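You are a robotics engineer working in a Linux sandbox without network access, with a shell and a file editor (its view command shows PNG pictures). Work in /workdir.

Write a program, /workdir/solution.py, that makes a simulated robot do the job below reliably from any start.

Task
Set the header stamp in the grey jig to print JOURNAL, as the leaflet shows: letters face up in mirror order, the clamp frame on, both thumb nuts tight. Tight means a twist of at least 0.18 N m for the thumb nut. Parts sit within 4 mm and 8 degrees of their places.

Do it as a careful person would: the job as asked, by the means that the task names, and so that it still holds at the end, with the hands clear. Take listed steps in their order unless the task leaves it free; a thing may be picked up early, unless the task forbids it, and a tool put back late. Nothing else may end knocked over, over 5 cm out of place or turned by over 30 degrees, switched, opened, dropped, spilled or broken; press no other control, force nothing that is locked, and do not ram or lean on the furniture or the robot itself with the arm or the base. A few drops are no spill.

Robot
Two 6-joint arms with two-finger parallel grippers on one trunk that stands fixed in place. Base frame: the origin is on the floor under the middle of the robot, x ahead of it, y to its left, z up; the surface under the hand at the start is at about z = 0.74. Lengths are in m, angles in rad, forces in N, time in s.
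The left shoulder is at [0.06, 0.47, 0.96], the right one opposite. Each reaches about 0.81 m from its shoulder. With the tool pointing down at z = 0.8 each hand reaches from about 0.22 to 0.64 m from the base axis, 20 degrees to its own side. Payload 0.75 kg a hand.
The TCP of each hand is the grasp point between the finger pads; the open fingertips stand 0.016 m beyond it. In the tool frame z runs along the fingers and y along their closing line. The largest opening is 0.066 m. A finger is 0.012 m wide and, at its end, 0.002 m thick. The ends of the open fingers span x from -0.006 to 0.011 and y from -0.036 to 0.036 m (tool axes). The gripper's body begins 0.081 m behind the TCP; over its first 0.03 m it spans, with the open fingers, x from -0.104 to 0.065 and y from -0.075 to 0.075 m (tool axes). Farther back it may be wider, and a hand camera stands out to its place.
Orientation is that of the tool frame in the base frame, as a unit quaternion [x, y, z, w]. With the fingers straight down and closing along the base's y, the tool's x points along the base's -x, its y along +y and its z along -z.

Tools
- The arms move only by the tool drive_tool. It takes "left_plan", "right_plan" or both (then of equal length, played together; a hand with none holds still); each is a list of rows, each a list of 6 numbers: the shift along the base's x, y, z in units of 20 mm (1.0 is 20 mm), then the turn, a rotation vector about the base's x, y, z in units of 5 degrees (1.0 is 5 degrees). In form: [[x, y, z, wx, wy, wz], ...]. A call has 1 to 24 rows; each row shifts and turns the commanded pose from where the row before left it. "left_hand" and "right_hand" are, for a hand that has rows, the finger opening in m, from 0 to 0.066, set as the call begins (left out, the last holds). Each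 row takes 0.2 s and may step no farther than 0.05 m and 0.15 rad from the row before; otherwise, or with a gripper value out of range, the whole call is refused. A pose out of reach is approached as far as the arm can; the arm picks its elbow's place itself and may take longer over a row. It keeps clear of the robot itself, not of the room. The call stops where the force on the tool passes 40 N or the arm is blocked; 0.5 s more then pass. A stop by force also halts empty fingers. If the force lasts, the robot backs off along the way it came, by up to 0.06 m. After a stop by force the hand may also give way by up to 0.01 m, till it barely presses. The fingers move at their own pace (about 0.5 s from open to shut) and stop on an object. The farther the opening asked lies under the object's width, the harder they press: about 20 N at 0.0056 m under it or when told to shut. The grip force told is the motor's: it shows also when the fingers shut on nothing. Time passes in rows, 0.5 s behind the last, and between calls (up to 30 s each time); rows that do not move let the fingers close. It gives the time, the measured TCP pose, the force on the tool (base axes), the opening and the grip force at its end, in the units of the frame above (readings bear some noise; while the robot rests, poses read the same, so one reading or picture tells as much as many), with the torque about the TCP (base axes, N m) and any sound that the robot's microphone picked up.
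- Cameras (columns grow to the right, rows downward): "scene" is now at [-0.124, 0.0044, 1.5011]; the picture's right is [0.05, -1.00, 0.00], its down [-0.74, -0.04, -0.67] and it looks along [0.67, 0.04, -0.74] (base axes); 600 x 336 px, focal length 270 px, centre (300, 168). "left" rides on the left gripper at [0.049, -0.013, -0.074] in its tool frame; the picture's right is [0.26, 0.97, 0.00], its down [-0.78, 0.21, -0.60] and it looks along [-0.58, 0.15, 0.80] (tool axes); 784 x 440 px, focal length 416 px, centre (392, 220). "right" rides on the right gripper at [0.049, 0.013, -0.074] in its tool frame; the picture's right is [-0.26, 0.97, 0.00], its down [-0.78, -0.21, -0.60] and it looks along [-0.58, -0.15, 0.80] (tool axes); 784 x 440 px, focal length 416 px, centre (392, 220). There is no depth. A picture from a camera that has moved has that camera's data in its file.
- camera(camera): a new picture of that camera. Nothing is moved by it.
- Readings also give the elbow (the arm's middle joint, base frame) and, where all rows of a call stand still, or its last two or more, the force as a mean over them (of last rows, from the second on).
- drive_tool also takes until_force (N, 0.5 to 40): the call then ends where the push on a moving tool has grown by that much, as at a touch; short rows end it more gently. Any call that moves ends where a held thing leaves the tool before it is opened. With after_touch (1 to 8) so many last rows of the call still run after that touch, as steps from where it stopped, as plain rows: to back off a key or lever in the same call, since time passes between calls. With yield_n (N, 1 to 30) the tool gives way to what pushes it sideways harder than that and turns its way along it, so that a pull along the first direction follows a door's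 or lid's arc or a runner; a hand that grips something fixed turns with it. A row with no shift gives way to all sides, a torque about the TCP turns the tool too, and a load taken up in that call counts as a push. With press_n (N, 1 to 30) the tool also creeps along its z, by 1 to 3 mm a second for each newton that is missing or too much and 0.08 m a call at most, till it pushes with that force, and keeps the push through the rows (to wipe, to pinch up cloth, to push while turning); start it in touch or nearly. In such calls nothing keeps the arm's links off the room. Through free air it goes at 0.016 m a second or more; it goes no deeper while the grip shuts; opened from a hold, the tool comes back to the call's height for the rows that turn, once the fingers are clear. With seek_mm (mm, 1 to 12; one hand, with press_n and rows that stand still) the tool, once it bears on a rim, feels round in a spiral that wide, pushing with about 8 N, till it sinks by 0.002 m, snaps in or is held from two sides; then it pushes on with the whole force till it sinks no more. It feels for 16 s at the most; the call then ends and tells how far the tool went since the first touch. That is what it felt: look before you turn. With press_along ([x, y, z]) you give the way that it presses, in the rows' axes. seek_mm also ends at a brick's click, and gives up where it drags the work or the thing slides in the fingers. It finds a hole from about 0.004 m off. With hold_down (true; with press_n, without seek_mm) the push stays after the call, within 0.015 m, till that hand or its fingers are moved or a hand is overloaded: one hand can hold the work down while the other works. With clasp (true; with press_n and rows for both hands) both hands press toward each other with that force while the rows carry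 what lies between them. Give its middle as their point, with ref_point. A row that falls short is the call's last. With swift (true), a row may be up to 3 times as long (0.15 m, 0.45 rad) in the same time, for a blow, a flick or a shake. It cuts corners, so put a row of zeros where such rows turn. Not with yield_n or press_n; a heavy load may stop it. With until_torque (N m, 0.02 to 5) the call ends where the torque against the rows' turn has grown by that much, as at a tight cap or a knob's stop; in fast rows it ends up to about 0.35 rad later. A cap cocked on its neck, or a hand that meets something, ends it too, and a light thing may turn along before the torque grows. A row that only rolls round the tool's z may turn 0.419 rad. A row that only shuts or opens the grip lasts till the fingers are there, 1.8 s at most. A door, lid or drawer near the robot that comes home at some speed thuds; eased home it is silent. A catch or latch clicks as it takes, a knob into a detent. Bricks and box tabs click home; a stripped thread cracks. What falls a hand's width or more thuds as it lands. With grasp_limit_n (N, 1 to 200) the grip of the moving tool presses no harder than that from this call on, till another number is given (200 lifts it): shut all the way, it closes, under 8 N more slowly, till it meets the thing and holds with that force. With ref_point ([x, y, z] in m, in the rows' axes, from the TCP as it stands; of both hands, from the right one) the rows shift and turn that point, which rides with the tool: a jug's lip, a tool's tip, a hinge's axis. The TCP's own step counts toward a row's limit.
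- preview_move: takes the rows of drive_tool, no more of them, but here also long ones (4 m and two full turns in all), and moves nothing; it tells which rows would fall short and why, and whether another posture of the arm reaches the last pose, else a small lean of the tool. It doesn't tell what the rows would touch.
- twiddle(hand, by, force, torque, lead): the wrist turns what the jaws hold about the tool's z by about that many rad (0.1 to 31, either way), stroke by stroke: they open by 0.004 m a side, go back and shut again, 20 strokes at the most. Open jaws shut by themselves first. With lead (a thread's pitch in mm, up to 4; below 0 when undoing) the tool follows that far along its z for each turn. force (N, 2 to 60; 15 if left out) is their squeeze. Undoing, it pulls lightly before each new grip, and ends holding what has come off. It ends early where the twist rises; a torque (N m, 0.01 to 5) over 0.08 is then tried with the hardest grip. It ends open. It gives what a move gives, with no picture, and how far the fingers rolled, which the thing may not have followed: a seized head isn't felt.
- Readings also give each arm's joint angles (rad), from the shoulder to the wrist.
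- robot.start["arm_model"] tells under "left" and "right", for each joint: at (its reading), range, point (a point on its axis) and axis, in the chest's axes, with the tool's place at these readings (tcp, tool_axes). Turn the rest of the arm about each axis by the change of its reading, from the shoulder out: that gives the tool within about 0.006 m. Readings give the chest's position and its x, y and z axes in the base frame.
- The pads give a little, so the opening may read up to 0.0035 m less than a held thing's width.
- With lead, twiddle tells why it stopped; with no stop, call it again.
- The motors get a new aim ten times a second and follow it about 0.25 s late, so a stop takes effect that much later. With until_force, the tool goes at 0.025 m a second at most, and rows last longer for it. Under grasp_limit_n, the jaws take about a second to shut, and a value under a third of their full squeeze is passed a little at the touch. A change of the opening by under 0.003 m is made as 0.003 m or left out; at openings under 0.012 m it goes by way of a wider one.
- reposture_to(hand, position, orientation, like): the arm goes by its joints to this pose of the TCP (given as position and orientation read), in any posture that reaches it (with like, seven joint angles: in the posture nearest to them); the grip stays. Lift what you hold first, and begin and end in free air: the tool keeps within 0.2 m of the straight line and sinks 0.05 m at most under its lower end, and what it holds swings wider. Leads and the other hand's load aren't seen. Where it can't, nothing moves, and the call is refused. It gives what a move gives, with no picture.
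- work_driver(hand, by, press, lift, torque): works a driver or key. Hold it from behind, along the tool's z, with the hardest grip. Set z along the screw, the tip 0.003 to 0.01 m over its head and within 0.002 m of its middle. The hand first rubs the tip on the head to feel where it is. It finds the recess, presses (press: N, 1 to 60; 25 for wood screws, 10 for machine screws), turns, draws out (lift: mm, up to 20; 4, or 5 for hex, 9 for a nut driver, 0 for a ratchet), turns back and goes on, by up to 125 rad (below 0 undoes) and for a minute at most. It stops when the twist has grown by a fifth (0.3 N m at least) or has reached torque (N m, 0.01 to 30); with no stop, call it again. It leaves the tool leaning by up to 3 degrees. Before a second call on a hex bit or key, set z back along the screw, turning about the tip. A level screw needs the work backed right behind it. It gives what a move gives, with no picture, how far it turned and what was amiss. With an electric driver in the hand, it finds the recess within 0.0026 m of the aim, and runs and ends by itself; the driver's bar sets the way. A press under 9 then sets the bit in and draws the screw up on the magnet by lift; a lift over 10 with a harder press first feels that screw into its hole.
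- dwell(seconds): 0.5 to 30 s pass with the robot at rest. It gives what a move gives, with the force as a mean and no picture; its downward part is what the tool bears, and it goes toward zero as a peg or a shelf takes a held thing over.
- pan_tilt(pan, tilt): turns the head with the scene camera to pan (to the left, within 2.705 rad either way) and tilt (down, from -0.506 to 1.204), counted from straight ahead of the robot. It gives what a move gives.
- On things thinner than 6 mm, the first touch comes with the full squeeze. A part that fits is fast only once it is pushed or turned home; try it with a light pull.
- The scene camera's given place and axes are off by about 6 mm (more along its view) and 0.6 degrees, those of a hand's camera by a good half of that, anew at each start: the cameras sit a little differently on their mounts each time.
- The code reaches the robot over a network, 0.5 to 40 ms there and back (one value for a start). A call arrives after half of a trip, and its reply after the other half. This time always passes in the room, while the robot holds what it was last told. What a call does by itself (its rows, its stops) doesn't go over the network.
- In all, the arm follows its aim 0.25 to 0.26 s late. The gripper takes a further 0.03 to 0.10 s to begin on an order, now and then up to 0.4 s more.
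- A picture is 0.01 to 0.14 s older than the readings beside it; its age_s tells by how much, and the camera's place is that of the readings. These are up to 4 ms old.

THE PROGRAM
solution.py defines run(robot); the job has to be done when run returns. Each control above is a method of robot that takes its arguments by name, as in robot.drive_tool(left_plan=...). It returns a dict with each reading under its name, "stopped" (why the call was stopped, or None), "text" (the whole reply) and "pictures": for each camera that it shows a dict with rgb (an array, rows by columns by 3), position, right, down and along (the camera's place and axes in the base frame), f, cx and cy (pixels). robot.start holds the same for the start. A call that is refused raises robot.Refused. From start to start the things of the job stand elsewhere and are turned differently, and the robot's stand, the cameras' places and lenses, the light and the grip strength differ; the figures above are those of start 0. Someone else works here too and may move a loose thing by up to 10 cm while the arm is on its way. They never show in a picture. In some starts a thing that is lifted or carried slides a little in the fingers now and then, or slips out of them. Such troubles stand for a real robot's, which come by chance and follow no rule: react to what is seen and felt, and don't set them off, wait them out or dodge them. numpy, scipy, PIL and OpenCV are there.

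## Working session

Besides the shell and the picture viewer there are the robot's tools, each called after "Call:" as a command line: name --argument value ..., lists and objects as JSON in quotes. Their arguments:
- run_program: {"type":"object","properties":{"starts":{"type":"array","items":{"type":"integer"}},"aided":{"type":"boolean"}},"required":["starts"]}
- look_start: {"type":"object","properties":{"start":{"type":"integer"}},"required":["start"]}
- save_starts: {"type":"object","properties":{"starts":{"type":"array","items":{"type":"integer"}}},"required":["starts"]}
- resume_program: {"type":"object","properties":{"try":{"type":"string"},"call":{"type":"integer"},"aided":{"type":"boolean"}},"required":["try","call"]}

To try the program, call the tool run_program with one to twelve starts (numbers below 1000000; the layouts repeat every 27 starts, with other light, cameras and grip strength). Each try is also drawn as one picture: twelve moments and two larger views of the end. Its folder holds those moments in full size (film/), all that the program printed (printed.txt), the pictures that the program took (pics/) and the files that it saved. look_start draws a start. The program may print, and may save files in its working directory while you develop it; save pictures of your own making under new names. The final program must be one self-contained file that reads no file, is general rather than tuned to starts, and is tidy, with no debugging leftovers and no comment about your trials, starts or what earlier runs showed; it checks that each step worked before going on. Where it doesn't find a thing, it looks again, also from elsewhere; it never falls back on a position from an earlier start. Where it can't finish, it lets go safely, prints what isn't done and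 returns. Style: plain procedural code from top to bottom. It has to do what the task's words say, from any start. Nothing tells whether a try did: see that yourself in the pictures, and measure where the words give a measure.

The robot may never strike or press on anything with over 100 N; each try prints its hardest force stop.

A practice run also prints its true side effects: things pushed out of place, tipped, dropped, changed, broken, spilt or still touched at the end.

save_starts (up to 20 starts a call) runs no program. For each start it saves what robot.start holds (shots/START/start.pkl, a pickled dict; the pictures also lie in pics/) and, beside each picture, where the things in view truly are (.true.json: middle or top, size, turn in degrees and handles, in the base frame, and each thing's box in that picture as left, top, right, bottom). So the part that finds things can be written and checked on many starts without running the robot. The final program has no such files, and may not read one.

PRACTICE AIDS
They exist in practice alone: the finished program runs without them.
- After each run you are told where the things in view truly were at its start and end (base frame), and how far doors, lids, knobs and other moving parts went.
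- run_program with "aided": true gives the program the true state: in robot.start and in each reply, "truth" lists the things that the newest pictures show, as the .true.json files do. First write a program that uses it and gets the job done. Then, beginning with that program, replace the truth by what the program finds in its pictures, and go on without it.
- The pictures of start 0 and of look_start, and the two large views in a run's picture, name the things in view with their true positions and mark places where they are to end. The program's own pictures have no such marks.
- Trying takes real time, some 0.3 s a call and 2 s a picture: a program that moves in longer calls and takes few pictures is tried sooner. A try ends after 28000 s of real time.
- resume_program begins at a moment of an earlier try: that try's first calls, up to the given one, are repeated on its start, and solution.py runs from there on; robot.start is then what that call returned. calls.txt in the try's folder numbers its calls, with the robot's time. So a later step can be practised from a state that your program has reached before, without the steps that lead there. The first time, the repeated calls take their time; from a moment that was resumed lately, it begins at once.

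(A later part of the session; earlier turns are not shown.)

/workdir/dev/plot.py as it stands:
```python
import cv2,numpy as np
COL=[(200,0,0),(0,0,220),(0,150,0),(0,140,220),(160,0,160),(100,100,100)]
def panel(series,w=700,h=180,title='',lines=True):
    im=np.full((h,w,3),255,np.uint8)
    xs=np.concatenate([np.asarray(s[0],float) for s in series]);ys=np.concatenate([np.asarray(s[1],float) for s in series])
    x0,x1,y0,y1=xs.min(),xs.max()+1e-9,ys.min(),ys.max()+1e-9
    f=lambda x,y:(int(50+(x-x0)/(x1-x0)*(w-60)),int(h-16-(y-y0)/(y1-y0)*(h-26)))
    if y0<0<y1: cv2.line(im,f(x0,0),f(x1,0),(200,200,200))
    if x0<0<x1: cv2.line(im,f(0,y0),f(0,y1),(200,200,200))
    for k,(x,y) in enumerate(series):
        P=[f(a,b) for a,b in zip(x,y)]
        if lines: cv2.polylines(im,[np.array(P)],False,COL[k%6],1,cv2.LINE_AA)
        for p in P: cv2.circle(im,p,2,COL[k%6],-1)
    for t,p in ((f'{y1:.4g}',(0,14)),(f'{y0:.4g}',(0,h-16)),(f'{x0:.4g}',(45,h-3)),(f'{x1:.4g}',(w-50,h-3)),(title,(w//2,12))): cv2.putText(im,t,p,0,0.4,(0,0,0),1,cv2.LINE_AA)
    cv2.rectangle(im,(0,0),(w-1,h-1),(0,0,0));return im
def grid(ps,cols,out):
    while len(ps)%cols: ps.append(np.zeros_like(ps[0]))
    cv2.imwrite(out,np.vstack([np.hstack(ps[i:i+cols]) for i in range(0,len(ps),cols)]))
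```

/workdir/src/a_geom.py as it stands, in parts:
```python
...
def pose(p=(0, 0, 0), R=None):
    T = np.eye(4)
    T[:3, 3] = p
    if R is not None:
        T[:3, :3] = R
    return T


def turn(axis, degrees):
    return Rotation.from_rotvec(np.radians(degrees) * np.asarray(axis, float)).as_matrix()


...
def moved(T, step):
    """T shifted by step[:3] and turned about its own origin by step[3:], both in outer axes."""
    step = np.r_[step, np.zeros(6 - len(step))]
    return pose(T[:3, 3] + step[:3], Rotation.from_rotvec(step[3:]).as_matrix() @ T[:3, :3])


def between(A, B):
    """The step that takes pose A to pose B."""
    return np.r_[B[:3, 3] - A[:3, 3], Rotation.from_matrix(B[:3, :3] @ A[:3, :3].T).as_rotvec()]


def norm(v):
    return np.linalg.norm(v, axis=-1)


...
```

View /workdir/v/a.png

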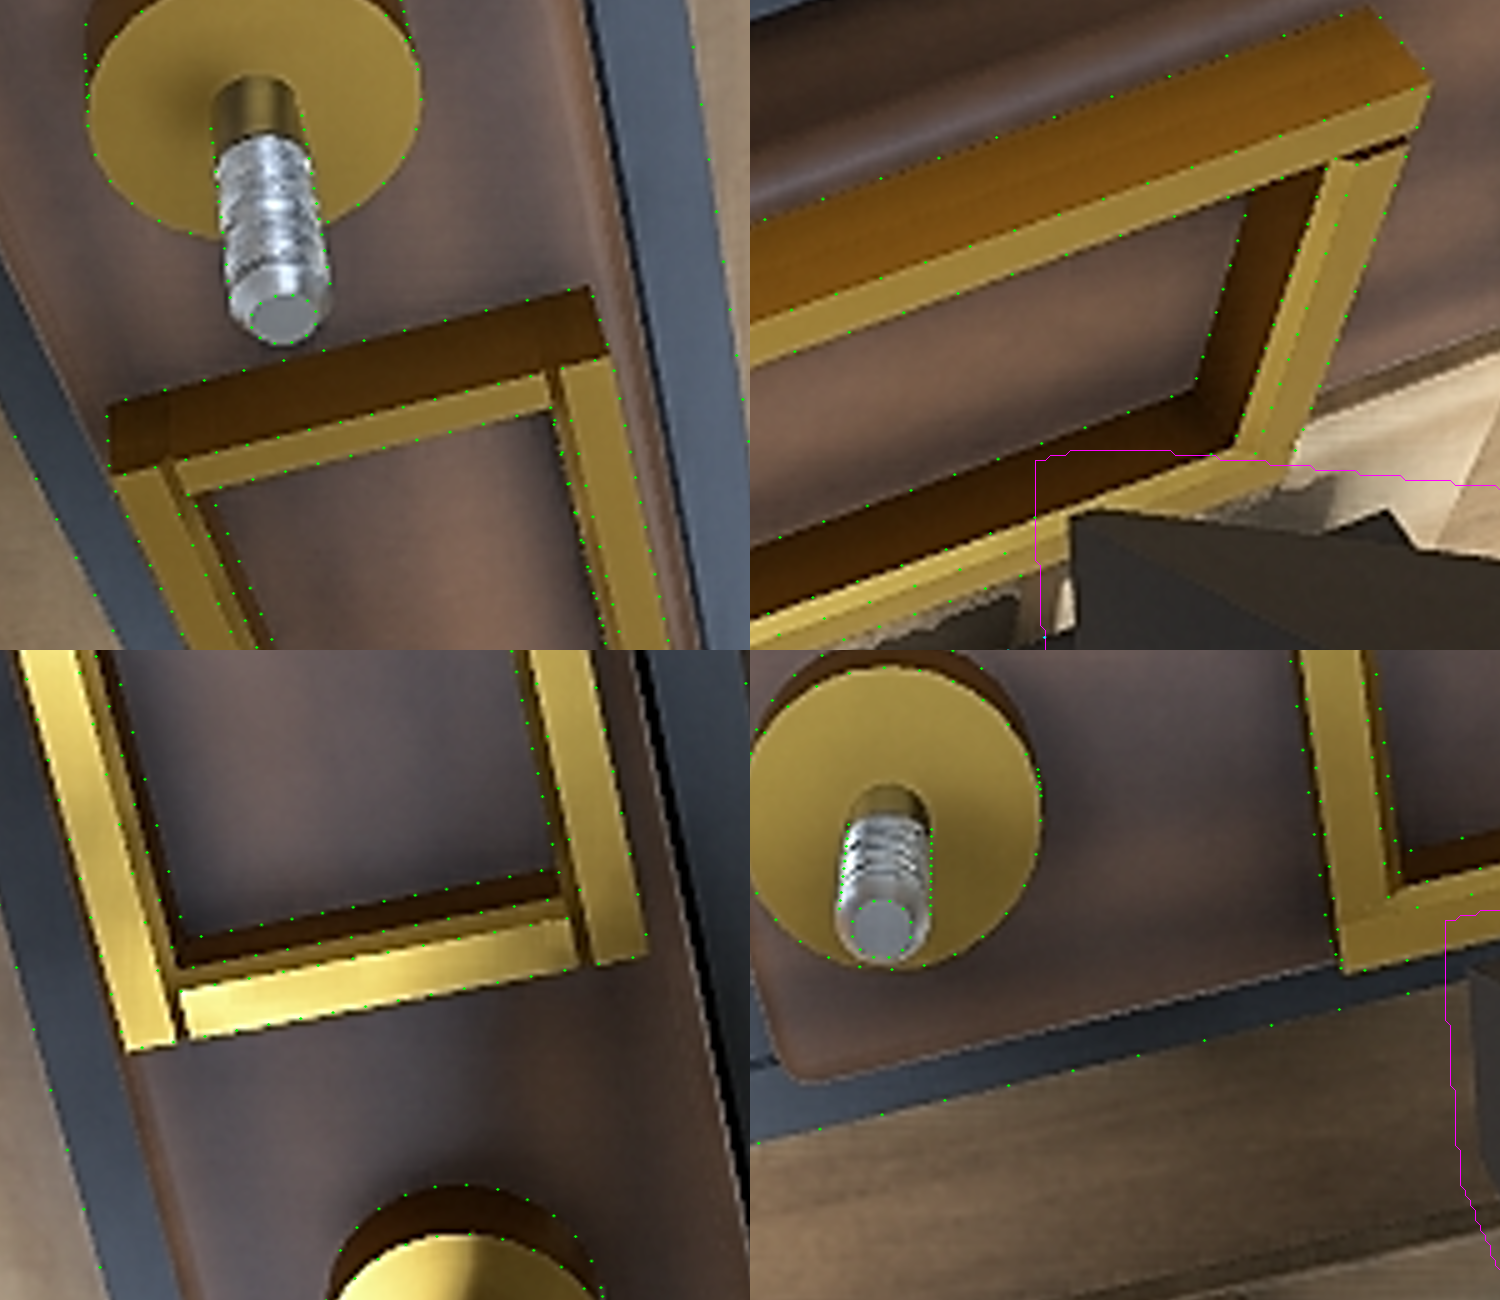

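```bash
cd /workdir; cat > src/b_kin.py <<'E'


# ---------------------------------------------------------------- the arm's geometry

SHOULDER_SIDE = {"left": 1, "right": -1}
UPPER_ARM, FOREARM, HAND = np.array([60.0, 0, 300]), 300.0, 199.7


def about(axis, angle):
    c, s = np.cos(angle), np.sin(angle)
    return np.array([[c, 0, s], [0, 1, 0], [-s, 0, c]] if axis == "y" else [[c, -s, 0], [s, c, 0], [0, 0, 1]])


def links(arm, q):
    """The tool's pose, and a point on each joint's axis and that axis."""
    waist = about("z", q[0])
    fore = waist @ about("y", q[1] + q[2])
    rolled = fore @ about("z", q[3])
    hand = rolled @ about("y", q[4])
    elbow = arm.shoulder + waist @ about("y", q[1]) @ UPPER_ARM
    wrist = elbow + FOREARM * fore[:, 2]
    tool = pose(wrist + HAND * hand[:, 2], hand @ about("z", q[5]))
    return (tool, np.array([arm.shoulder, arm.shoulder, elbow, wrist, wrist, wrist]),
            np.array([Z, waist[:, 1], waist[:, 1], fore[:, 2], rolled[:, 1], hand[:, 2]]))


def forward(arm, q):
    return links(arm, q)[0]


def jacobian(arm, q):
    tool, points, axes = links(arm, q)
    return np.vstack([np.cross(axes, tool[:3, 3] - points).T, axes.T])


def joints(arm, T):
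    """The joint angles for a tool pose, elbow up; the arm is stretched where the pose is too far."""
    w = T[:3, 3] - HAND * T[:3, 2] - arm.shoulder
    upper, span = norm(UPPER_ARM), norm(w)
    bent = np.arctan2(UPPER_ARM[0], UPPER_ARM[2])
    elbow = np.arccos(np.clip((span ** 2 - upper ** 2 - FOREARM ** 2) / (2 * upper * FOREARM), -1, 1))
    pitch = np.arctan2(norm(w[:2]), w[2]) - np.arctan2(FOREARM * np.sin(elbow), upper + FOREARM * np.cos(elbow))
    waist = np.arctan2(w[1], w[0])
    M = (about("z", waist) @ about("y", pitch + elbow)).T @ T[:3, :3]
    return np.array([waist, pitch - bent, elbow + bent, np.arctan2(M[1, 2], M[0, 2]),
                     np.arccos(np.clip(M[2, 2], -1, 1)), np.arctan2(M[2, 1], -M[2, 0])])
E
cat > dev/e3.py <<'E'
import pickle
DOWN=turn(Y,180)
LOG=[]
PLAY=np.array([.004,.018,.010,.004,.007,.004])
def reading(arm,r):
    arm.tool=pose(np.array(r[arm.name+'_position'])*1000,Rotation.from_quat(r[arm.name+'_orientation']).as_matrix());arm.q=joints(arm,arm.tool);arm.last=r
def send(robot,arm,poses,tag,**kw):
    rows=[];a=arm.command
    for T in poses:
        s=between(a,T);rows.append(list(s[:3]/20)+list(np.degrees(s[3:])/5));a=T
    c0,q0=joints(arm,arm.command),arm.q
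    while rows:
        r=robot.drive_tool(**{arm.name+'_plan':rows[:24]},**kw);rows=rows[24:]
    arm.command=a;reading(arm,r);c=joints(arm,a)
    arm.lead=np.clip(arm.lead+(c-c0)-(arm.q-q0),-PLAY,PLAY)
    LOG.append(dict(tag=tag,h=arm.name,c=c,q=arm.q,r=r,n=len(poses)))
    if 'reach' in r['text'] or r['stopped']: print(tag,r['stopped'],[l for l in r['text'].split('\n') if 'reach' in l])
def travel(robot,arm,T,**kw):
    c0=joints(arm,arm.command);c1=joints(arm,T);s=between(arm.command,T)
    if c1[1]>1.17 or abs(c1[5])>2.95: print('skip',np.round(c1,2));return False
    n=int(max(2,np.ceil(norm(s[:3])/30),np.ceil((np.abs(c1-c0)[[0,3,4,5]].sum()+abs((c1-c0)[1:3].sum()))/.13)))
    send(robot,arm,[forward(arm,c0+(c1-c0)*k/n) for k in range(1,n+1)],'travel',**kw);return True
def nudge(robot,arm,T,hold=0):
    dq=joints(arm,T)-arm.q;c=joints(arm,arm.command)
    want=np.where(np.abs(dq)>np.array([.0005,.0006,.001,.0015,.0015,.003]),np.sign(dq)*PLAY-arm.lead+dq,0)
    send(robot,arm,[forward(arm,c+want)]*(1+hold),'nudge');LOG[-1]['goal']=T
    return between(T,arm.tool)
def snap(robot,arm,tag):
    r=robot.camera(camera=arm.name);LOG.append(dict(tag='pic',what=tag,h=arm.name,pic=r['pictures'][arm.name],tool=arm.tool,q=arm.q,r=arm.last))
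def run(robot):
    rng=np.random.default_rng(0);np.set_printoptions(precision=2,suppress=True)
    arms={}
    th=robot.start['truth'];sx,sy=[t for t in th if t['name']=='header stamp block'][0]['centre'][:2];sx*=1000;sy*=1000
    for h,s in SHOULDER_SIDE.items():
        arm=arms[h]=Bag(name=h,shoulder=np.array([60,470*s,960.]),lead=np.zeros(6));reading(arm,robot.start)
        print(arm.q,robot.start[h+'_joint angles'])
        T=pose((300,380*s,980),DOWN)
        r=robot.reposture_to(hand=h,position=list(T[:3,3]/1000),orientation=[0,1,0,0]);reading(arm,r);arm.command=T;print(between(T,arm.tool)*[1,1,1,57,57,57])
        LOG.append(dict(tag='rep',h=h,c=joints(arm,T),q=arm.q,r=r))
    for h,s in SHOULDER_SIDE.items():
        arm=arms[h]
        for p,lx,ly,yaw in [((0,20,850),20,0,90),((0,20,850),20,0,-90),((0,80,840),5,0,90),((0,80,840),5,0,-90),((0,0,830),32,0,90),((0,0,830),32,0,-90),((-40,30,880),10,0,0),((-130,30,930),0,0,0),((-110,130,900),0,0,45),((-10,130,860),0,0,90),((-20,10,850),15,-20,0),((0,50,850),15,0,160),((-150,0,870),0,-20,0)]:
            T=pose((sx+p[0],sy+s*p[1],p[2]),turn(Y,ly)@turn(X,-s*lx)@turn(Z,-s*yaw)@DOWN)
            if not travel(robot,arm,T): continue
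            snap(robot,arm,'stamp')
            if abs(yaw)==90 and p[1] in (20,80):
                for k in range(5):
                    G=moved(T,np.r_[rng.normal(0,2.5,2),-4*k,rng.normal(0,.008,3)])
                    print(h,p,yaw,[np.round(norm(nudge(robot,arm,G,k%2)[:3]),1).item() for i in range(3)])
        ls=[t for t in th if t['name']=='letter block' and (t['centre'][1]*1000-sy)*s>0]
        for t in ls:
            c=np.array(t['centre'])*1000
            for yaw,lean,off in ((-90*s,0,0),(0,25,0)):
                T=pose((c[0],c[1],800 if lean else 805),turn(Z,t['yaw']+90+yaw)@turn(Y,lean)@DOWN)
                if travel(robot,arm,moved(T,[0,0,15])): snap(robot,arm,t)
        for t in [t for t in th if t['name']=='thumb nut' and (t['centre'][1]*1000-sy)*s>0][:1]:
            c=np.array(t['centre'])*1000;az=np.degrees(np.arctan2(c[1]-470*s,c[0]-60))
            for lean in (-30,-15,0):
                if travel(robot,arm,pose((c[0],c[1],820),turn(Z,az)@turn(Y,lean)@DOWN)) and travel(robot,arm,pose((c[0],c[1],780),turn(Z,az)@turn(Y,lean)@DOWN)):
                    snap(robot,arm,t);travel(robot,arm,moved(arm.command,[0,0,40]))
        travel(robot,arm,pose((300,380*s,980),DOWN))
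    pickle.dump(LOG,open('log.pkl','wb'))
E
cat src/a_geom.py src/b_kin.py dev/e3.py > solution.py
python3 - <<'E'
import cv2,numpy as np
for s in range(27):
    o=[]
    for h in('left','right'):
        g=cv2.imread(f'/workdir/shots/{s}/pics/000_{h}.png',0).astype(np.float32)
        a=np.hypot(cv2.Sobel(g,-1,1,0),cv2.Sobel(g,-1,0,1));b=cv2.GaussianBlur(g,(0,0),1.5);b=np.hypot(cv2.Sobel(b,-1,1,0),cv2.Sobel(b,-1,0,1));m=b>np.percentile(b,99)
        o.append(f'{a[m].mean()/b[m].mean():.2f}/{np.median(np.abs(cv2.Laplacian(g,-1))):.0f}/{np.median(g):.0f}')
    print(s,*o,end=' | ')
E
```

```text
0 1.51/3/143 1.52/2/134 | 1 1.70/3/140 1.84/6/170 | 2 1.71/4/126 1.59/2/122 | 3 1.65/5/107 1.68/3/135 | 4 1.65/4/103 1.94/5/130 | 5 1.57/3/123 2.02/4/144 | 6 1.67/5/111 1.64/3/122 | 7 1.58/2/111 1.60/4/132 | 8 1.70/5/137 1.70/4/123 | 9 1.78/3/141 1.64/2/138 | 10 1.53/2/146 1.62/5/156 | 11 1.79/3/147 1.80/4/159 | 12 1.50/5/130 1.57/4/130 | 13 1.71/6/128 1.89/5/141 | 14 1.68/3/143 1.53/3/142 | 15 1.89/3/136 2.01/3/134 | 16 1.67/5/151 1.93/4/145 | 17 1.41/3/122 1.90/5/156 | 18 1.64/2/112 1.72/5/176 | 19 1.48/4/118 1.64/3/131 | 20 1.57/5/156 1.78/4/167 | 21 1.66/3/128 1.73/3/133 | 22 1.87/4/124 1.70/3/133 | 23 1.68/5/150 1.69/3/139 | 24 1.98/6/125 1.64/6/145 | 25 1.45/2/107 2.02/3/137 | 26 1.62/4/128 1.59/2/138 | 
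```

Call:
run_program --starts '[15,17]' --aided true

```text
start 15: the program ran to its end; ended at 317 s after 228 calls; force stops 0; side effects: none; picture: runs/006_start15/film.png
truly, at the start (base frame, m): letter block middle [0.435, -0.165, 0.76], turned -102.0 degrees; letter block middle [0.5, -0.178, 0.76], turned -102.0 degrees; letter block middle [0.425, -0.214, 0.76], turned -102.0 degrees; letter block middle [0.485, 0.241, 0.76], turned -90.0 degrees; letter block middle [0.419, 0.291, 0.76], turned -90.0 degrees; letter block middle [0.485, 0.291, 0.76], turned -90.0 degrees; clamp frame middle [0.612, 0.027, 0.758], turned -105.0 degrees; thumb nut middle [0.572, 0.247, 0.746], turned -120.0 degrees; header stamp block middle [0.465, 0.02, 0.772], turned -90.0 degrees; teal type tray middle [0.452, 0.266, 0.745], turned -90.0 degrees; blue type tray middle [0.463, -0.196, 0.745], turned -102.0 degrees; frame rest middle [0.612, 0.027, 0.747], turned -105.0 degrees
truly, at the end (base frame, m): letter block middle [0.435, -0.165, 0.76], turned -102.0 degrees; letter block middle [0.5, -0.178, 0.76], turned -102.0 degrees; letter block middle [0.425, -0.214, 0.76], turned -102.0 degrees; letter block middle [0.485, 0.241, 0.76], turned -90.0 degrees; letter block middle [0.419, 0.291, 0.76], turned -90.0 degrees; letter block middle [0.485, 0.291, 0.76], turned -90.0 degrees; clamp frame middle [0.612, 0.027, 0.758], turned -105.0 degrees; thumb nut middle [0.572, 0.247, 0.746], turned -120.0 degrees; thumb nut middle [0.508, -0.343, 0.746], turned -161.0 degrees; fountain pen cap middle [0.428, -0.47, 0.777], turned -90.0 degrees; fountain pen cap middle [0.428, -0.515, 0.777], turned -90.0 degrees; nib section middle [0.485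, -0.47, 0.784], turned 90.0 degrees; nib section middle [0.485, -0.515, 0.784], turned 90.0 degrees; teal type tray middle [0.452, 0.266, 0.745], turned -90.0 degrees; nib holder middle [0.455, -0.515, 0.767], turned -90.0 degrees; nib section middle [0.485, -0.56, 0.784], turned 90.0 degrees
[-0.31  0.16  1.55  0.    1.44 -0.31] [0.307, 0.166, 0.0, 1.552, -0.002, 1.436, 0.305]
[ 0.4   0.6  -3.7   0.46  1.14  0.11]
[ 0.95  0.49  1.13 -0.    1.54  0.95] [0.951, 0.492, 0.0, 1.126, 0.0, 1.541, 0.946]
[-0.7   1.1  -3.8  -0.34  0.91  0.11]
left (0, 20, 850) 90 [1.8, 0.6, 0.6]
left (0, 20, 850) 90 [0.6, 5.3, 3.4]
left (0, 20, 850) 90 [0.8, 1.2, 1.1]
left (0, 20, 850) 90 [2.5, 1.2, 1.6]
left (0, 20, 850) 90 [0.8, 1.7, 2.5]
left (0, 20, 850) -90 [2.1, 1.4, 1.5]
left (0, 20, 850) -90 [1.2, 0.9, 1.1]
left (0, 20, 850) -90 [2.3, 0.7, 2.5]
left (0, 20, 850) -90 [2.0, 2.2, 1.4]
left (0, 20, 850) -90 [2.6, 2.7, 1.4]
left (0, 80, 840) 90 [3.0, 2.2, 4.7]
left (0, 80, 840) 90 [1.9, 1.0, 4.7]
left (0, 80, 840) 90 [2.6, 2.6, 1.4]
left (0, 80, 840) 90 [2.2, 0.7, 1.5]
left (0, 80, 840) 90 [2.9, 2.3, 2.0]
left (0, 80, 840) -90 [2.1, 1.1, 0.8]
left (0, 80, 840) -90 [2.0, 1.4, 3.4]
left (0, 80, 840) -90 [1.3, 3.2, 3.1]
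left (0, 80, 840) -90 [3.9, 2.7, 1.3]
left (0, 80, 840) -90 [1.1, 2.1, 0.6]
right (0, 20, 850) 90 [6.3, 2.7, 1.3]
right (0, 20, 850) 90 [0.7, 0.8, 1.1]
right (0, 20, 850) 90 [2.3, 1.1, 1.7]
right (0, 20, 850) 90 [1.7, 2.5, 0.5]
right (0, 20, 850) 90 [1.3, 3.2, 1.4]
right (0, 20, 850) -90 [3.5, 2.2, 1.2]
right (0, 20, 850) -90 [0.8, 2.0, 1.1]
right (0, 20, 850) -90 [0.5, 2.2, 2.7]
right (0, 20, 850) -90 [2.1, 1.5, 1.5]
right (0, 20, 850) -90 [1.0, 1.7, 1.4]
right (0, 80, 840) 90 [3.2, 0.9, 4.4]
right (0, 80, 840) 90 [2.6, 0.9, 1.0]
right (0, 80, 840) 90 [2.6, 0.4, 1.6]
right (0, 80, 840) 90 [0.7, 1.2, 0.3]
right (0, 80, 840) 90 [0.9, 1.9, 2.3]
right (0, 80, 840) -90 [1.4, 1.1, 2.8]
right (0, 80, 840) -90 [2.5, 4.9, 0.7]
right (0, 80, 840) -90 [1.0, 1.5, 1.6]
right (0, 80, 840) -90 [1.2, 1.6, 1.4]
right (0, 80, 840) -90 [1.1, 0.8, 1.5]

start 17: the program ran to its end; ended at 318 s after 225 calls; force stops 0; side effects: none; picture: runs/006_start17/film.png
truly, at the start (base frame, m): letter block middle [0.504, 0.186, 0.76], turned -59.0 degrees; letter block middle [0.405, -0.23, 0.76], turned -84.0 degrees; letter block middle [0.471, -0.223, 0.76], turned -84.0 degrees; letter block middle [0.411, -0.28, 0.76], turned -84.0 degrees; letter block middle [0.561, 0.22, 0.76], turned -59.0 degrees; letter block middle [0.478, 0.229, 0.76], turned -59.0 degrees; letter block middle [0.535, 0.263, 0.76], turned -59.0 degrees; clamp frame middle [0.57, -0.031, 0.758], turned -103.0 degrees; thumb nut middle [0.295, -0.307, 0.746], turned 54.0 degrees; teal type tray middle [0.52, 0.225, 0.745], turned -59.0 degrees; header stamp block middle [0.465, -0.03, 0.772], turned -90.0 degrees; blue type tray middle [0.441, -0.251, 0.745], turned -84.0 degrees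; frame rest middle [0.57, -0.031, 0.747], turned -103.0 degrees
truly, at the end (base frame, m): letter block middle [0.504, 0.186, 0.76], turned -59.0 degrees; letter block middle [0.405, -0.23, 0.76], turned -84.0 degrees; letter block middle [0.471, -0.223, 0.76], turned -84.0 degrees; letter block middle [0.411, -0.28, 0.76], turned -84.0 degrees; letter block middle [0.561, 0.22, 0.76], turned -59.0 degrees; letter block middle [0.478, 0.229, 0.76], turned -59.0 degrees; letter block middle [0.535, 0.263, 0.76], turned -59.0 degrees; clamp frame middle [0.57, -0.031, 0.758], turned -103.0 degrees; thumb nut middle [0.295, -0.307, 0.746], turned 54.0 degrees; fountain pen cap middle [0.428, -0.52, 0.777], turned -90.0 degrees; nib section middle [0.485, -0.52, 0.784], turned 90.0 degrees; blue type tray middle [0.441, -0.251, 0.745], turned -84.0 degrees; nib section middle [0.485, -0.565, 0.784], turned 90.0 degrees; nib holder middle [0.455, -0.565, 0.767], turned -90.0 degrees; fountain pen cap middle [0.428, -0.61, 0.777], turned -90.0 degrees; teal type tray middle [0.52, 0.225, 0.745], turned -59.0 degrees
[-0.4   0.16  1.57  0.    1.43 -0.39] [0.396, 0.162, 0.0, 1.564, -0.002, 1.431, 0.393]
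[-0.6  -0.5  -3.6   0.46  0.91 -0.11]
[0.94 0.46 1.04 0.   1.66 0.94] [0.942, 0.464, 0.0, 1.035, 0.002, 1.66, 0.937]
[-0.4  -0.1  -3.9  -0.46  0.8   0.23]
left (0, 20, 850) 90 [4.5, 7.9, 3.4]
left (0, 20, 850) 90 [7.0, 5.9, 4.3]
left (0, 20, 850) 90 [3.7, 3.7, 1.6]
left (0, 20, 850) 90 [2.3, 2.9, 4.1]
left (0, 20, 850) 90 [1.9, 2.2, 1.5]
left (0, 20, 850) -90 [4.0, 1.1, 2.9]
left (0, 20, 850) -90 [2.1, 2.0, 2.9]
left (0, 20, 850) -90 [3.2, 1.2, 4.1]
left (0, 20, 850) -90 [3.7, 2.6, 5.4]
left (0, 20, 850) -90 [2.0, 2.1, 0.8]
left (0, 80, 840) 90 [6.8, 2.4, 0.8]
left (0, 80, 840) 90 [4.0, 4.2, 2.9]
left (0, 80, 840) 90 [1.5, 1.2, 1.9]
left (0, 80, 840) 90 [2.3, 0.4, 0.6]
left (0, 80, 840) 90 [3.8, 1.5, 6.2]
left (0, 80, 840) -90 [4.6, 1.5, 1.4]
left (0, 80, 840) -90 [4.1, 5.5, 1.7]
left (0, 80, 840) -90 [4.6, 2.1, 2.1]
left (0, 80, 840) -90 [3.4, 3.2, 2.2]
left (0, 80, 840) -90 [2.3, 1.1, 2.3]
skip [-0.35  1.31  0.2  -0.35  1.9  -0.96]
right (0, 20, 850) 90 [2.4, 5.7, 2.5]
right (0, 20, 850) 90 [1.8, 2.1, 1.6]
right (0, 20, 850) 90 [3.1, 2.8, 5.5]
right (0, 20, 850) 90 [2.4, 2.9, 0.9]
right (0, 20, 850) 90 [3.6, 4.4, 3.1]
right (0, 20, 850) -90 [1.7, 4.1, 3.5]
right (0, 20, 850) -90 [1.2, 3.2, 1.3]
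right (0, 20, 850) -90 [1.7, 1.9, 2.0]
right (0, 20, 850) -90 [2.2, 4.0, 2.2]
right (0, 20, 850) -90 [2.4, 1.9, 0.8]
right (0, 80, 840) 90 [3.2, 2.3, 1.9]
right (0, 80, 840) 90 [1.0, 5.5, 4.3]
right (0, 80, 840) 90 [2.3, 1.1, 2.8]
right (0, 80, 840) 90 [0.7, 1.1, 2.6]
right (0, 80, 840) 90 [1.7, 1.9, 1.4]
right (0, 80, 840) -90 [0.7, 4.2, 4.1]
right (0, 80, 840) -90 [1.0, 1.4, 2.9]
right (0, 80, 840) -90 [1.8, 3.2, 2.8]
right (0, 80, 840) -90 [1.3, 2.0, 4.6]
right (0, 80, 840) -90 [2.9, 4.7, 2.6]
skip [ 0.61 -0.03  2.7  -3.14  0.06  3.14]
```

```bash
cd /workdir; ls runs; cut -c1-150 runs/*_start15/printed.txt | head -50
```

```text
002_start1
004_start0
005_start25
006_start15
006_start17
[-0.31  0.16  1.55  0.    1.44 -0.31] [0.307, 0.166, 0.0, 1.552, -0.002, 1.436, 0.305]
[ 0.4   0.6  -3.7   0.46  1.14  0.11]
[ 0.95  0.49  1.13 -0.    1.54  0.95] [0.951, 0.492, 0.0, 1.126, 0.0, 1.541, 0.946]
[-0.7   1.1  -3.8  -0.34  0.91  0.11]
left (0, 20, 850) 90 [1.8, 0.6, 0.6]
left (0, 20, 850) 90 [0.6, 5.3, 3.4]
left (0, 20, 850) 90 [0.8, 1.2, 1.1]
left (0, 20, 850) 90 [2.5, 1.2, 1.6]
left (0, 20, 850) 90 [0.8, 1.7, 2.5]
left (0, 20, 850) -90 [2.1, 1.4, 1.5]
left (0, 20, 850) -90 [1.2, 0.9, 1.1]
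left (0, 20, 850) -90 [2.3, 0.7, 2.5]
left (0, 20, 850) -90 [2.0, 2.2, 1.4]
left (0, 20, 850) -90 [2.6, 2.7, 1.4]
left (0, 80, 840) 90 [3.0, 2.2, 4.7]
left (0, 80, 840) 90 [1.9, 1.0, 4.7]
left (0, 80, 840) 90 [2.6, 2.6, 1.4]
left (0, 80, 840) 90 [2.2, 0.7, 1.5]
left (0, 80, 840) 90 [2.9, 2.3, 2.0]
left (0, 80, 840) -90 [2.1, 1.1, 0.8]
left (0, 80, 840) -90 [2.0, 1.4, 3.4]
left (0, 80, 840) -90 [1.3, 3.2, 3.1]
left (0, 80, 840) -90 [3.9, 2.7, 1.3]
left (0, 80, 840) -90 [1.1, 2.1, 0.6]
right (0, 20, 850) 90 [6.3, 2.7, 1.3]
right (0, 20, 850) 90 [0.7, 0.8, 1.1]
right (0, 20, 850) 90 [2.3, 1.1, 1.7]
right (0, 20, 850) 90 [1.7, 2.5, 0.5]
right (0, 20, 850) 90 [1.3, 3.2, 1.4]
right (0, 20, 850) -90 [3.5, 2.2, 1.2]
right (0, 20, 850) -90 [0.8, 2.0, 1.1]
right (0, 20, 850) -90 [0.5, 2.2, 2.7]
right (0, 20, 850) -90 [2.1, 1.5, 1.5]
right (0, 20, 850) -90 [1.0, 1.7, 1.4]
right (0, 80, 840) 90 [3.2, 0.9, 4.4]
right (0, 80, 840) 90 [2.6, 0.9, 1.0]
right (0, 80, 840) 90 [2.6, 0.4, 1.6]
right (0, 80, 840) 90 [0.7, 1.2, 0.3]
right (0, 80, 840) 90 [0.9, 1.9, 2.3]
right (0, 80, 840) -90 [1.4, 1.1, 2.8]
right (0, 80, 840) -90 [2.5, 4.9, 0.7]
right (0, 80, 840) -90 [1.0, 1.5, 1.6]
right (0, 80, 840) -90 [1.2, 1.6, 1.4]
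right (0, 80, 840) -90 [1.1, 0.8, 1.5]
```

```bash
cd /workdir; cat > /tmp/t4.py <<'E'
for f in ('src/a_geom.py','src/b_kin.py','dev/vis.py','dev/plot.py'): exec(open(f).read())
S=[[[] for _ in range(4)] for j in range(6)];G=[[[] for _ in range(4)] for j in range(6)]
for ri,run in enumerate(('006_start15','006_start17')):
    L=[l for l in pickle.load(open(f'runs/{run}/log.pkl','rb')) if l['tag']!='pic']
    for hi,h in enumerate(('left','right')):
        M=[l for l in L if l['h']==h]
        for a,b in zip(M,M[1:]):
            for j in range(6):
                if b['tag']=='nudge': S[j][2*ri+hi].append((1e3*(b['c'][j]-a['q'][j]),1e3*(b['q'][j]-a['q'][j])))
                else: G[j][2*ri+hi].append((np.clip(1e3*(b['c'][j]-a['c'][j]),-300,300),1e3*(b['c'][j]-b['q'][j])))
ps=[]
for j in range(6): ps+=[panel([np.array(s).T for s in S[j]],800,260,f'j{j} dq vs c-q_prev',False),panel([np.array(s).T for s in G[j]],700,260,'travel: c-q vs dc',False)]
grid(ps,2,'v/a.png')
E
python3 /tmp/t4.py
```

```text
(no output)
```

View /workdir/v/a.png

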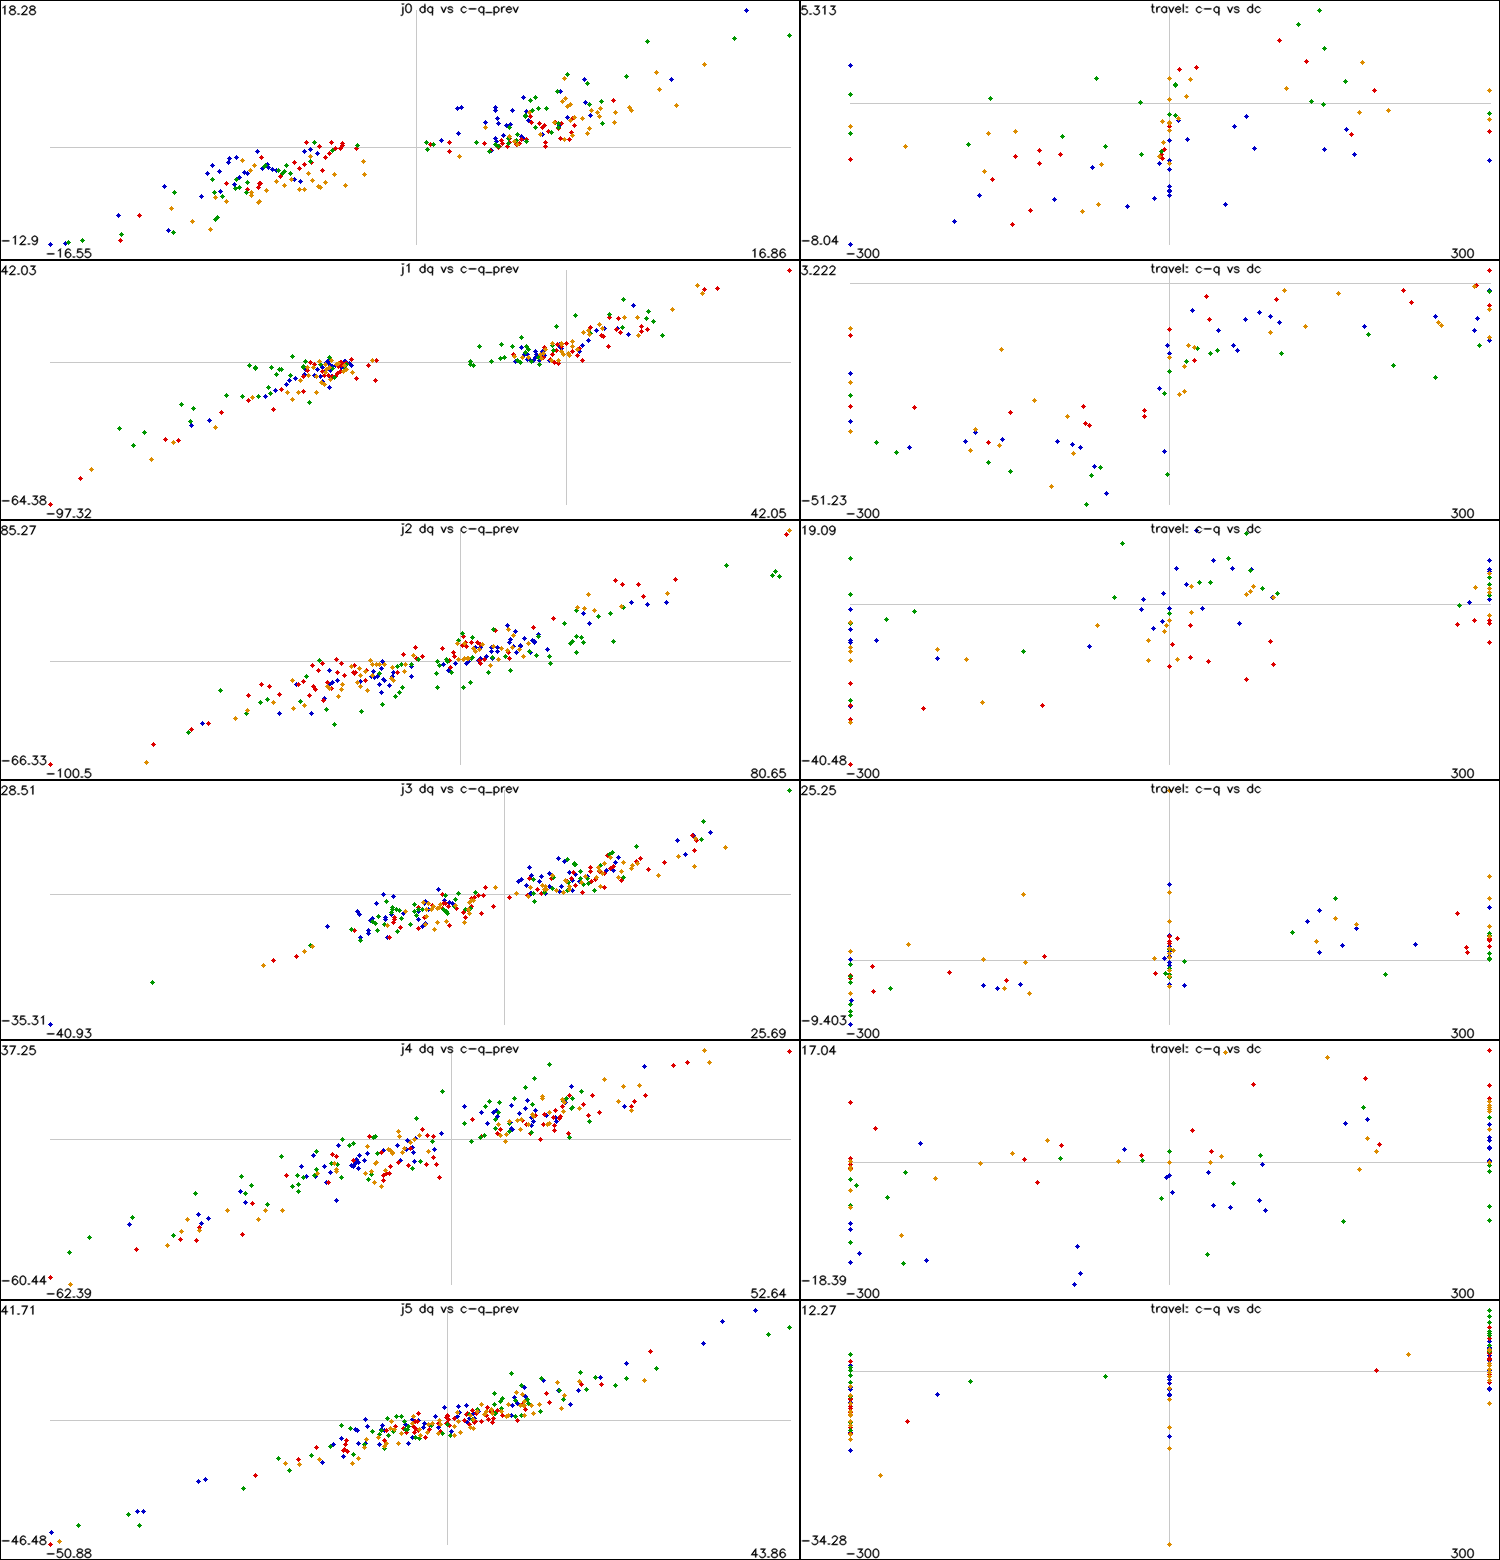

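```bash
cd /workdir && ls -la . src dev runs && cat src/a_geom.py src/b_kin.py
```

```text
.:
total 44
drwxr-xr-x  9 agent agent 4096 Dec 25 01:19 .
drwxr-xr-x 22 root  root  4096 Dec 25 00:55 ..
drwxr-xr-x  2 agent agent 4096 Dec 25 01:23 dev
drwxr-xr-x  2 agent agent 4096 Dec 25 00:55 pics
drwxr-xr-x  7 agent agent 4096 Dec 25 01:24 runs
drwxr-xr-x 29 agent agent 4096 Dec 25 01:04 shots
-rw-r--r--  1 agent agent 7624 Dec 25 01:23 solution.py
drwxr-xr-x  2 agent agent 4096 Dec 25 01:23 src
drwxr-xr-x  3 agent agent 4096 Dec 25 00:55 start0
drwxr-xr-x  2 agent agent 4096 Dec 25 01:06 v

dev:
total 52
drwxr-xr-x 2 agent agent 4096 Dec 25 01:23 .
drwxr-xr-x 9 agent agent 4096 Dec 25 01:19 ..
-rw-r--r-- 1 agent agent 2089 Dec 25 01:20 ba.py
-rw-r--r-- 1 agent agent 1434 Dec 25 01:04 base.py
-rw-r--r-- 1 agent agent 1439 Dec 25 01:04 e1.py
-rw-r--r-- 1 agent agent 2208 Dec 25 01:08 e2.py
-rw-r--r-- 1 agent agent 4176 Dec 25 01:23 e3.py
-rw-r--r-- 1 agent agent 1055 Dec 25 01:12 kin0.py
-rw-r--r-- 1 agent agent  795 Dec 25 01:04 mont.py
-rw-r--r-- 1 agent agent 1177 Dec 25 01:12 plot.py
-rw-r--r-- 1 agent agent 2671 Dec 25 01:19 shapes0.py
-rw-r--r-- 1 agent agent 1343 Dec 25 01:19 vis.py

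runs:
total 28
drwxr-xr-x 7 agent agent 4096 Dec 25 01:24 .
drwxr-xr-x 9 agent agent 4096 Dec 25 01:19 ..
drwxr-xr-x 3 agent agent 4096 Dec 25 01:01 002_start1
drwxr-xr-x 4 agent agent 4096 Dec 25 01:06 004_start0
drwxr-xr-x 4 agent agent 4096 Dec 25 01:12 005_start25
drwxr-xr-x 4 agent agent 4096 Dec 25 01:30 006_start15
drwxr-xr-x 4 agent agent 4096 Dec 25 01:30 006_start17

src:
total 28
drwxr-xr-x 2 agent agent  4096 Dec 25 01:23 .
drwxr-xr-x 9 agent agent  4096 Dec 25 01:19 ..
-rw-r--r-- 1 agent agent  1535 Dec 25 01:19 a_geom.py
-rw-r--r-- 1 agent agent  1913 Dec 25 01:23 b_kin.py
-rw-r--r-- 1 agent agent 11309 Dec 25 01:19 c_vision.py
from types import SimpleNamespace as Bag

import cv2
import numpy as np
from scipy.spatial import cKDTree
from scipy.spatial.transform import Rotation

TABLE = 740.0
X, Y, Z = np.eye(3)


# ---------------------------------------------------------------- poses (4 x 4, in mm)

def pose(p=(0, 0, 0), R=None):
    T = np.eye(4)
    T[:3, 3] = p
    if R is not None:
        T[:3, :3] = R
    return T


def turn(axis, degrees):
    return Rotation.from_rotvec(np.radians(degrees) * np.asarray(axis, float)).as_matrix()


def inv(T):
    return pose(-T[:3, :3].T @ T[:3, 3], T[:3, :3].T)


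def carry(T, points):
    return np.asarray(points, float) @ T[:3, :3].T + T[:3, 3]


def moved(T, step):
    """T shifted by step[:3] and turned about its own origin by step[3:], both in outer axes."""
    step = np.r_[step, np.zeros(6 - len(step))]
    return pose(T[:3, 3] + step[:3], Rotation.from_rotvec(step[3:]).as_matrix() @ T[:3, :3])


def between(A, B):
    """The step that takes pose A to pose B."""
    return np.r_[B[:3, 3] - A[:3, 3], Rotation.from_matrix(B[:3, :3] @ A[:3, :3].T).as_rotvec()]


def norm(v):
    return np.linalg.norm(v, axis=-1)


def yaw_of(T):
    return np.degrees(np.arctan2(T[1, 0] - T[0, 1], T[0, 0] + T[1, 1]))


def lean_of(T):
    return np.degrees(np.arccos(np.clip(T[2, 2], -1, 1)))


def spread(shift, lean, yaw=None):
    """Covariance of a pose step from its deviations in mm and degrees."""
    return np.diag(np.r_[np.ones(3) * shift, np.radians([lean, lean, lean if yaw is None else yaw])] ** 2)


# ---------------------------------------------------------------- the arm's geometry

SHOULDER_SIDE = {"left": 1, "right": -1}
UPPER_ARM, FOREARM, HAND = np.array([60.0, 0, 300]), 300.0, 199.7


def about(axis, angle):
    c, s = np.cos(angle), np.sin(angle)
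    return np.array([[c, 0, s], [0, 1, 0], [-s, 0, c]] if axis == "y" else [[c, -s, 0], [s, c, 0], [0, 0, 1]])


def links(arm, q):
    """The tool's pose, and a point on each joint's axis and that axis."""
    waist = about("z", q[0])
    fore = waist @ about("y", q[1] + q[2])
    rolled = fore @ about("z", q[3])
    hand = rolled @ about("y", q[4])
    elbow = arm.shoulder + waist @ about("y", q[1]) @ UPPER_ARM
    wrist = elbow + FOREARM * fore[:, 2]
    tool = pose(wrist + HAND * hand[:, 2], hand @ about("z", q[5]))
    return (tool, np.array([arm.shoulder, arm.shoulder, elbow, wrist, wrist, wrist]),
            np.array([Z, waist[:, 1], waist[:, 1], fore[:, 2], rolled[:, 1], hand[:, 2]]))


def forward(arm, q):
    return links(arm, q)[0]


def jacobian(arm, q):
    tool, points, axes = links(arm, q)
    return np.vstack([np.cross(axes, tool[:3, 3] - points).T, axes.T])


def joints(arm, T):
    """The joint angles for a tool pose, elbow up; the arm is stretched where the pose is too far."""
    w = T[:3, 3] - HAND * T[:3, 2] - arm.shoulder
    upper, span = norm(UPPER_ARM), norm(w)
    bent = np.arctan2(UPPER_ARM[0], UPPER_ARM[2])
    elbow = np.arccos(np.clip((span ** 2 - upper ** 2 - FOREARM ** 2) / (2 * upper * FOREARM), -1, 1))
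    pitch = np.arctan2(norm(w[:2]), w[2]) - np.arctan2(FOREARM * np.sin(elbow), upper + FOREARM * np.cos(elbow))
    waist = np.arctan2(w[1], w[0])
    M = (about("z", waist) @ about("y", pitch + elbow)).T @ T[:3, :3]
    return np.array([waist, pitch - bent, elbow + bent, np.arctan2(M[1, 2], M[0, 2]),
                     np.arccos(np.clip(M[2, 2], -1, 1)), np.arctan2(M[2, 1], -M[2, 0])])
```

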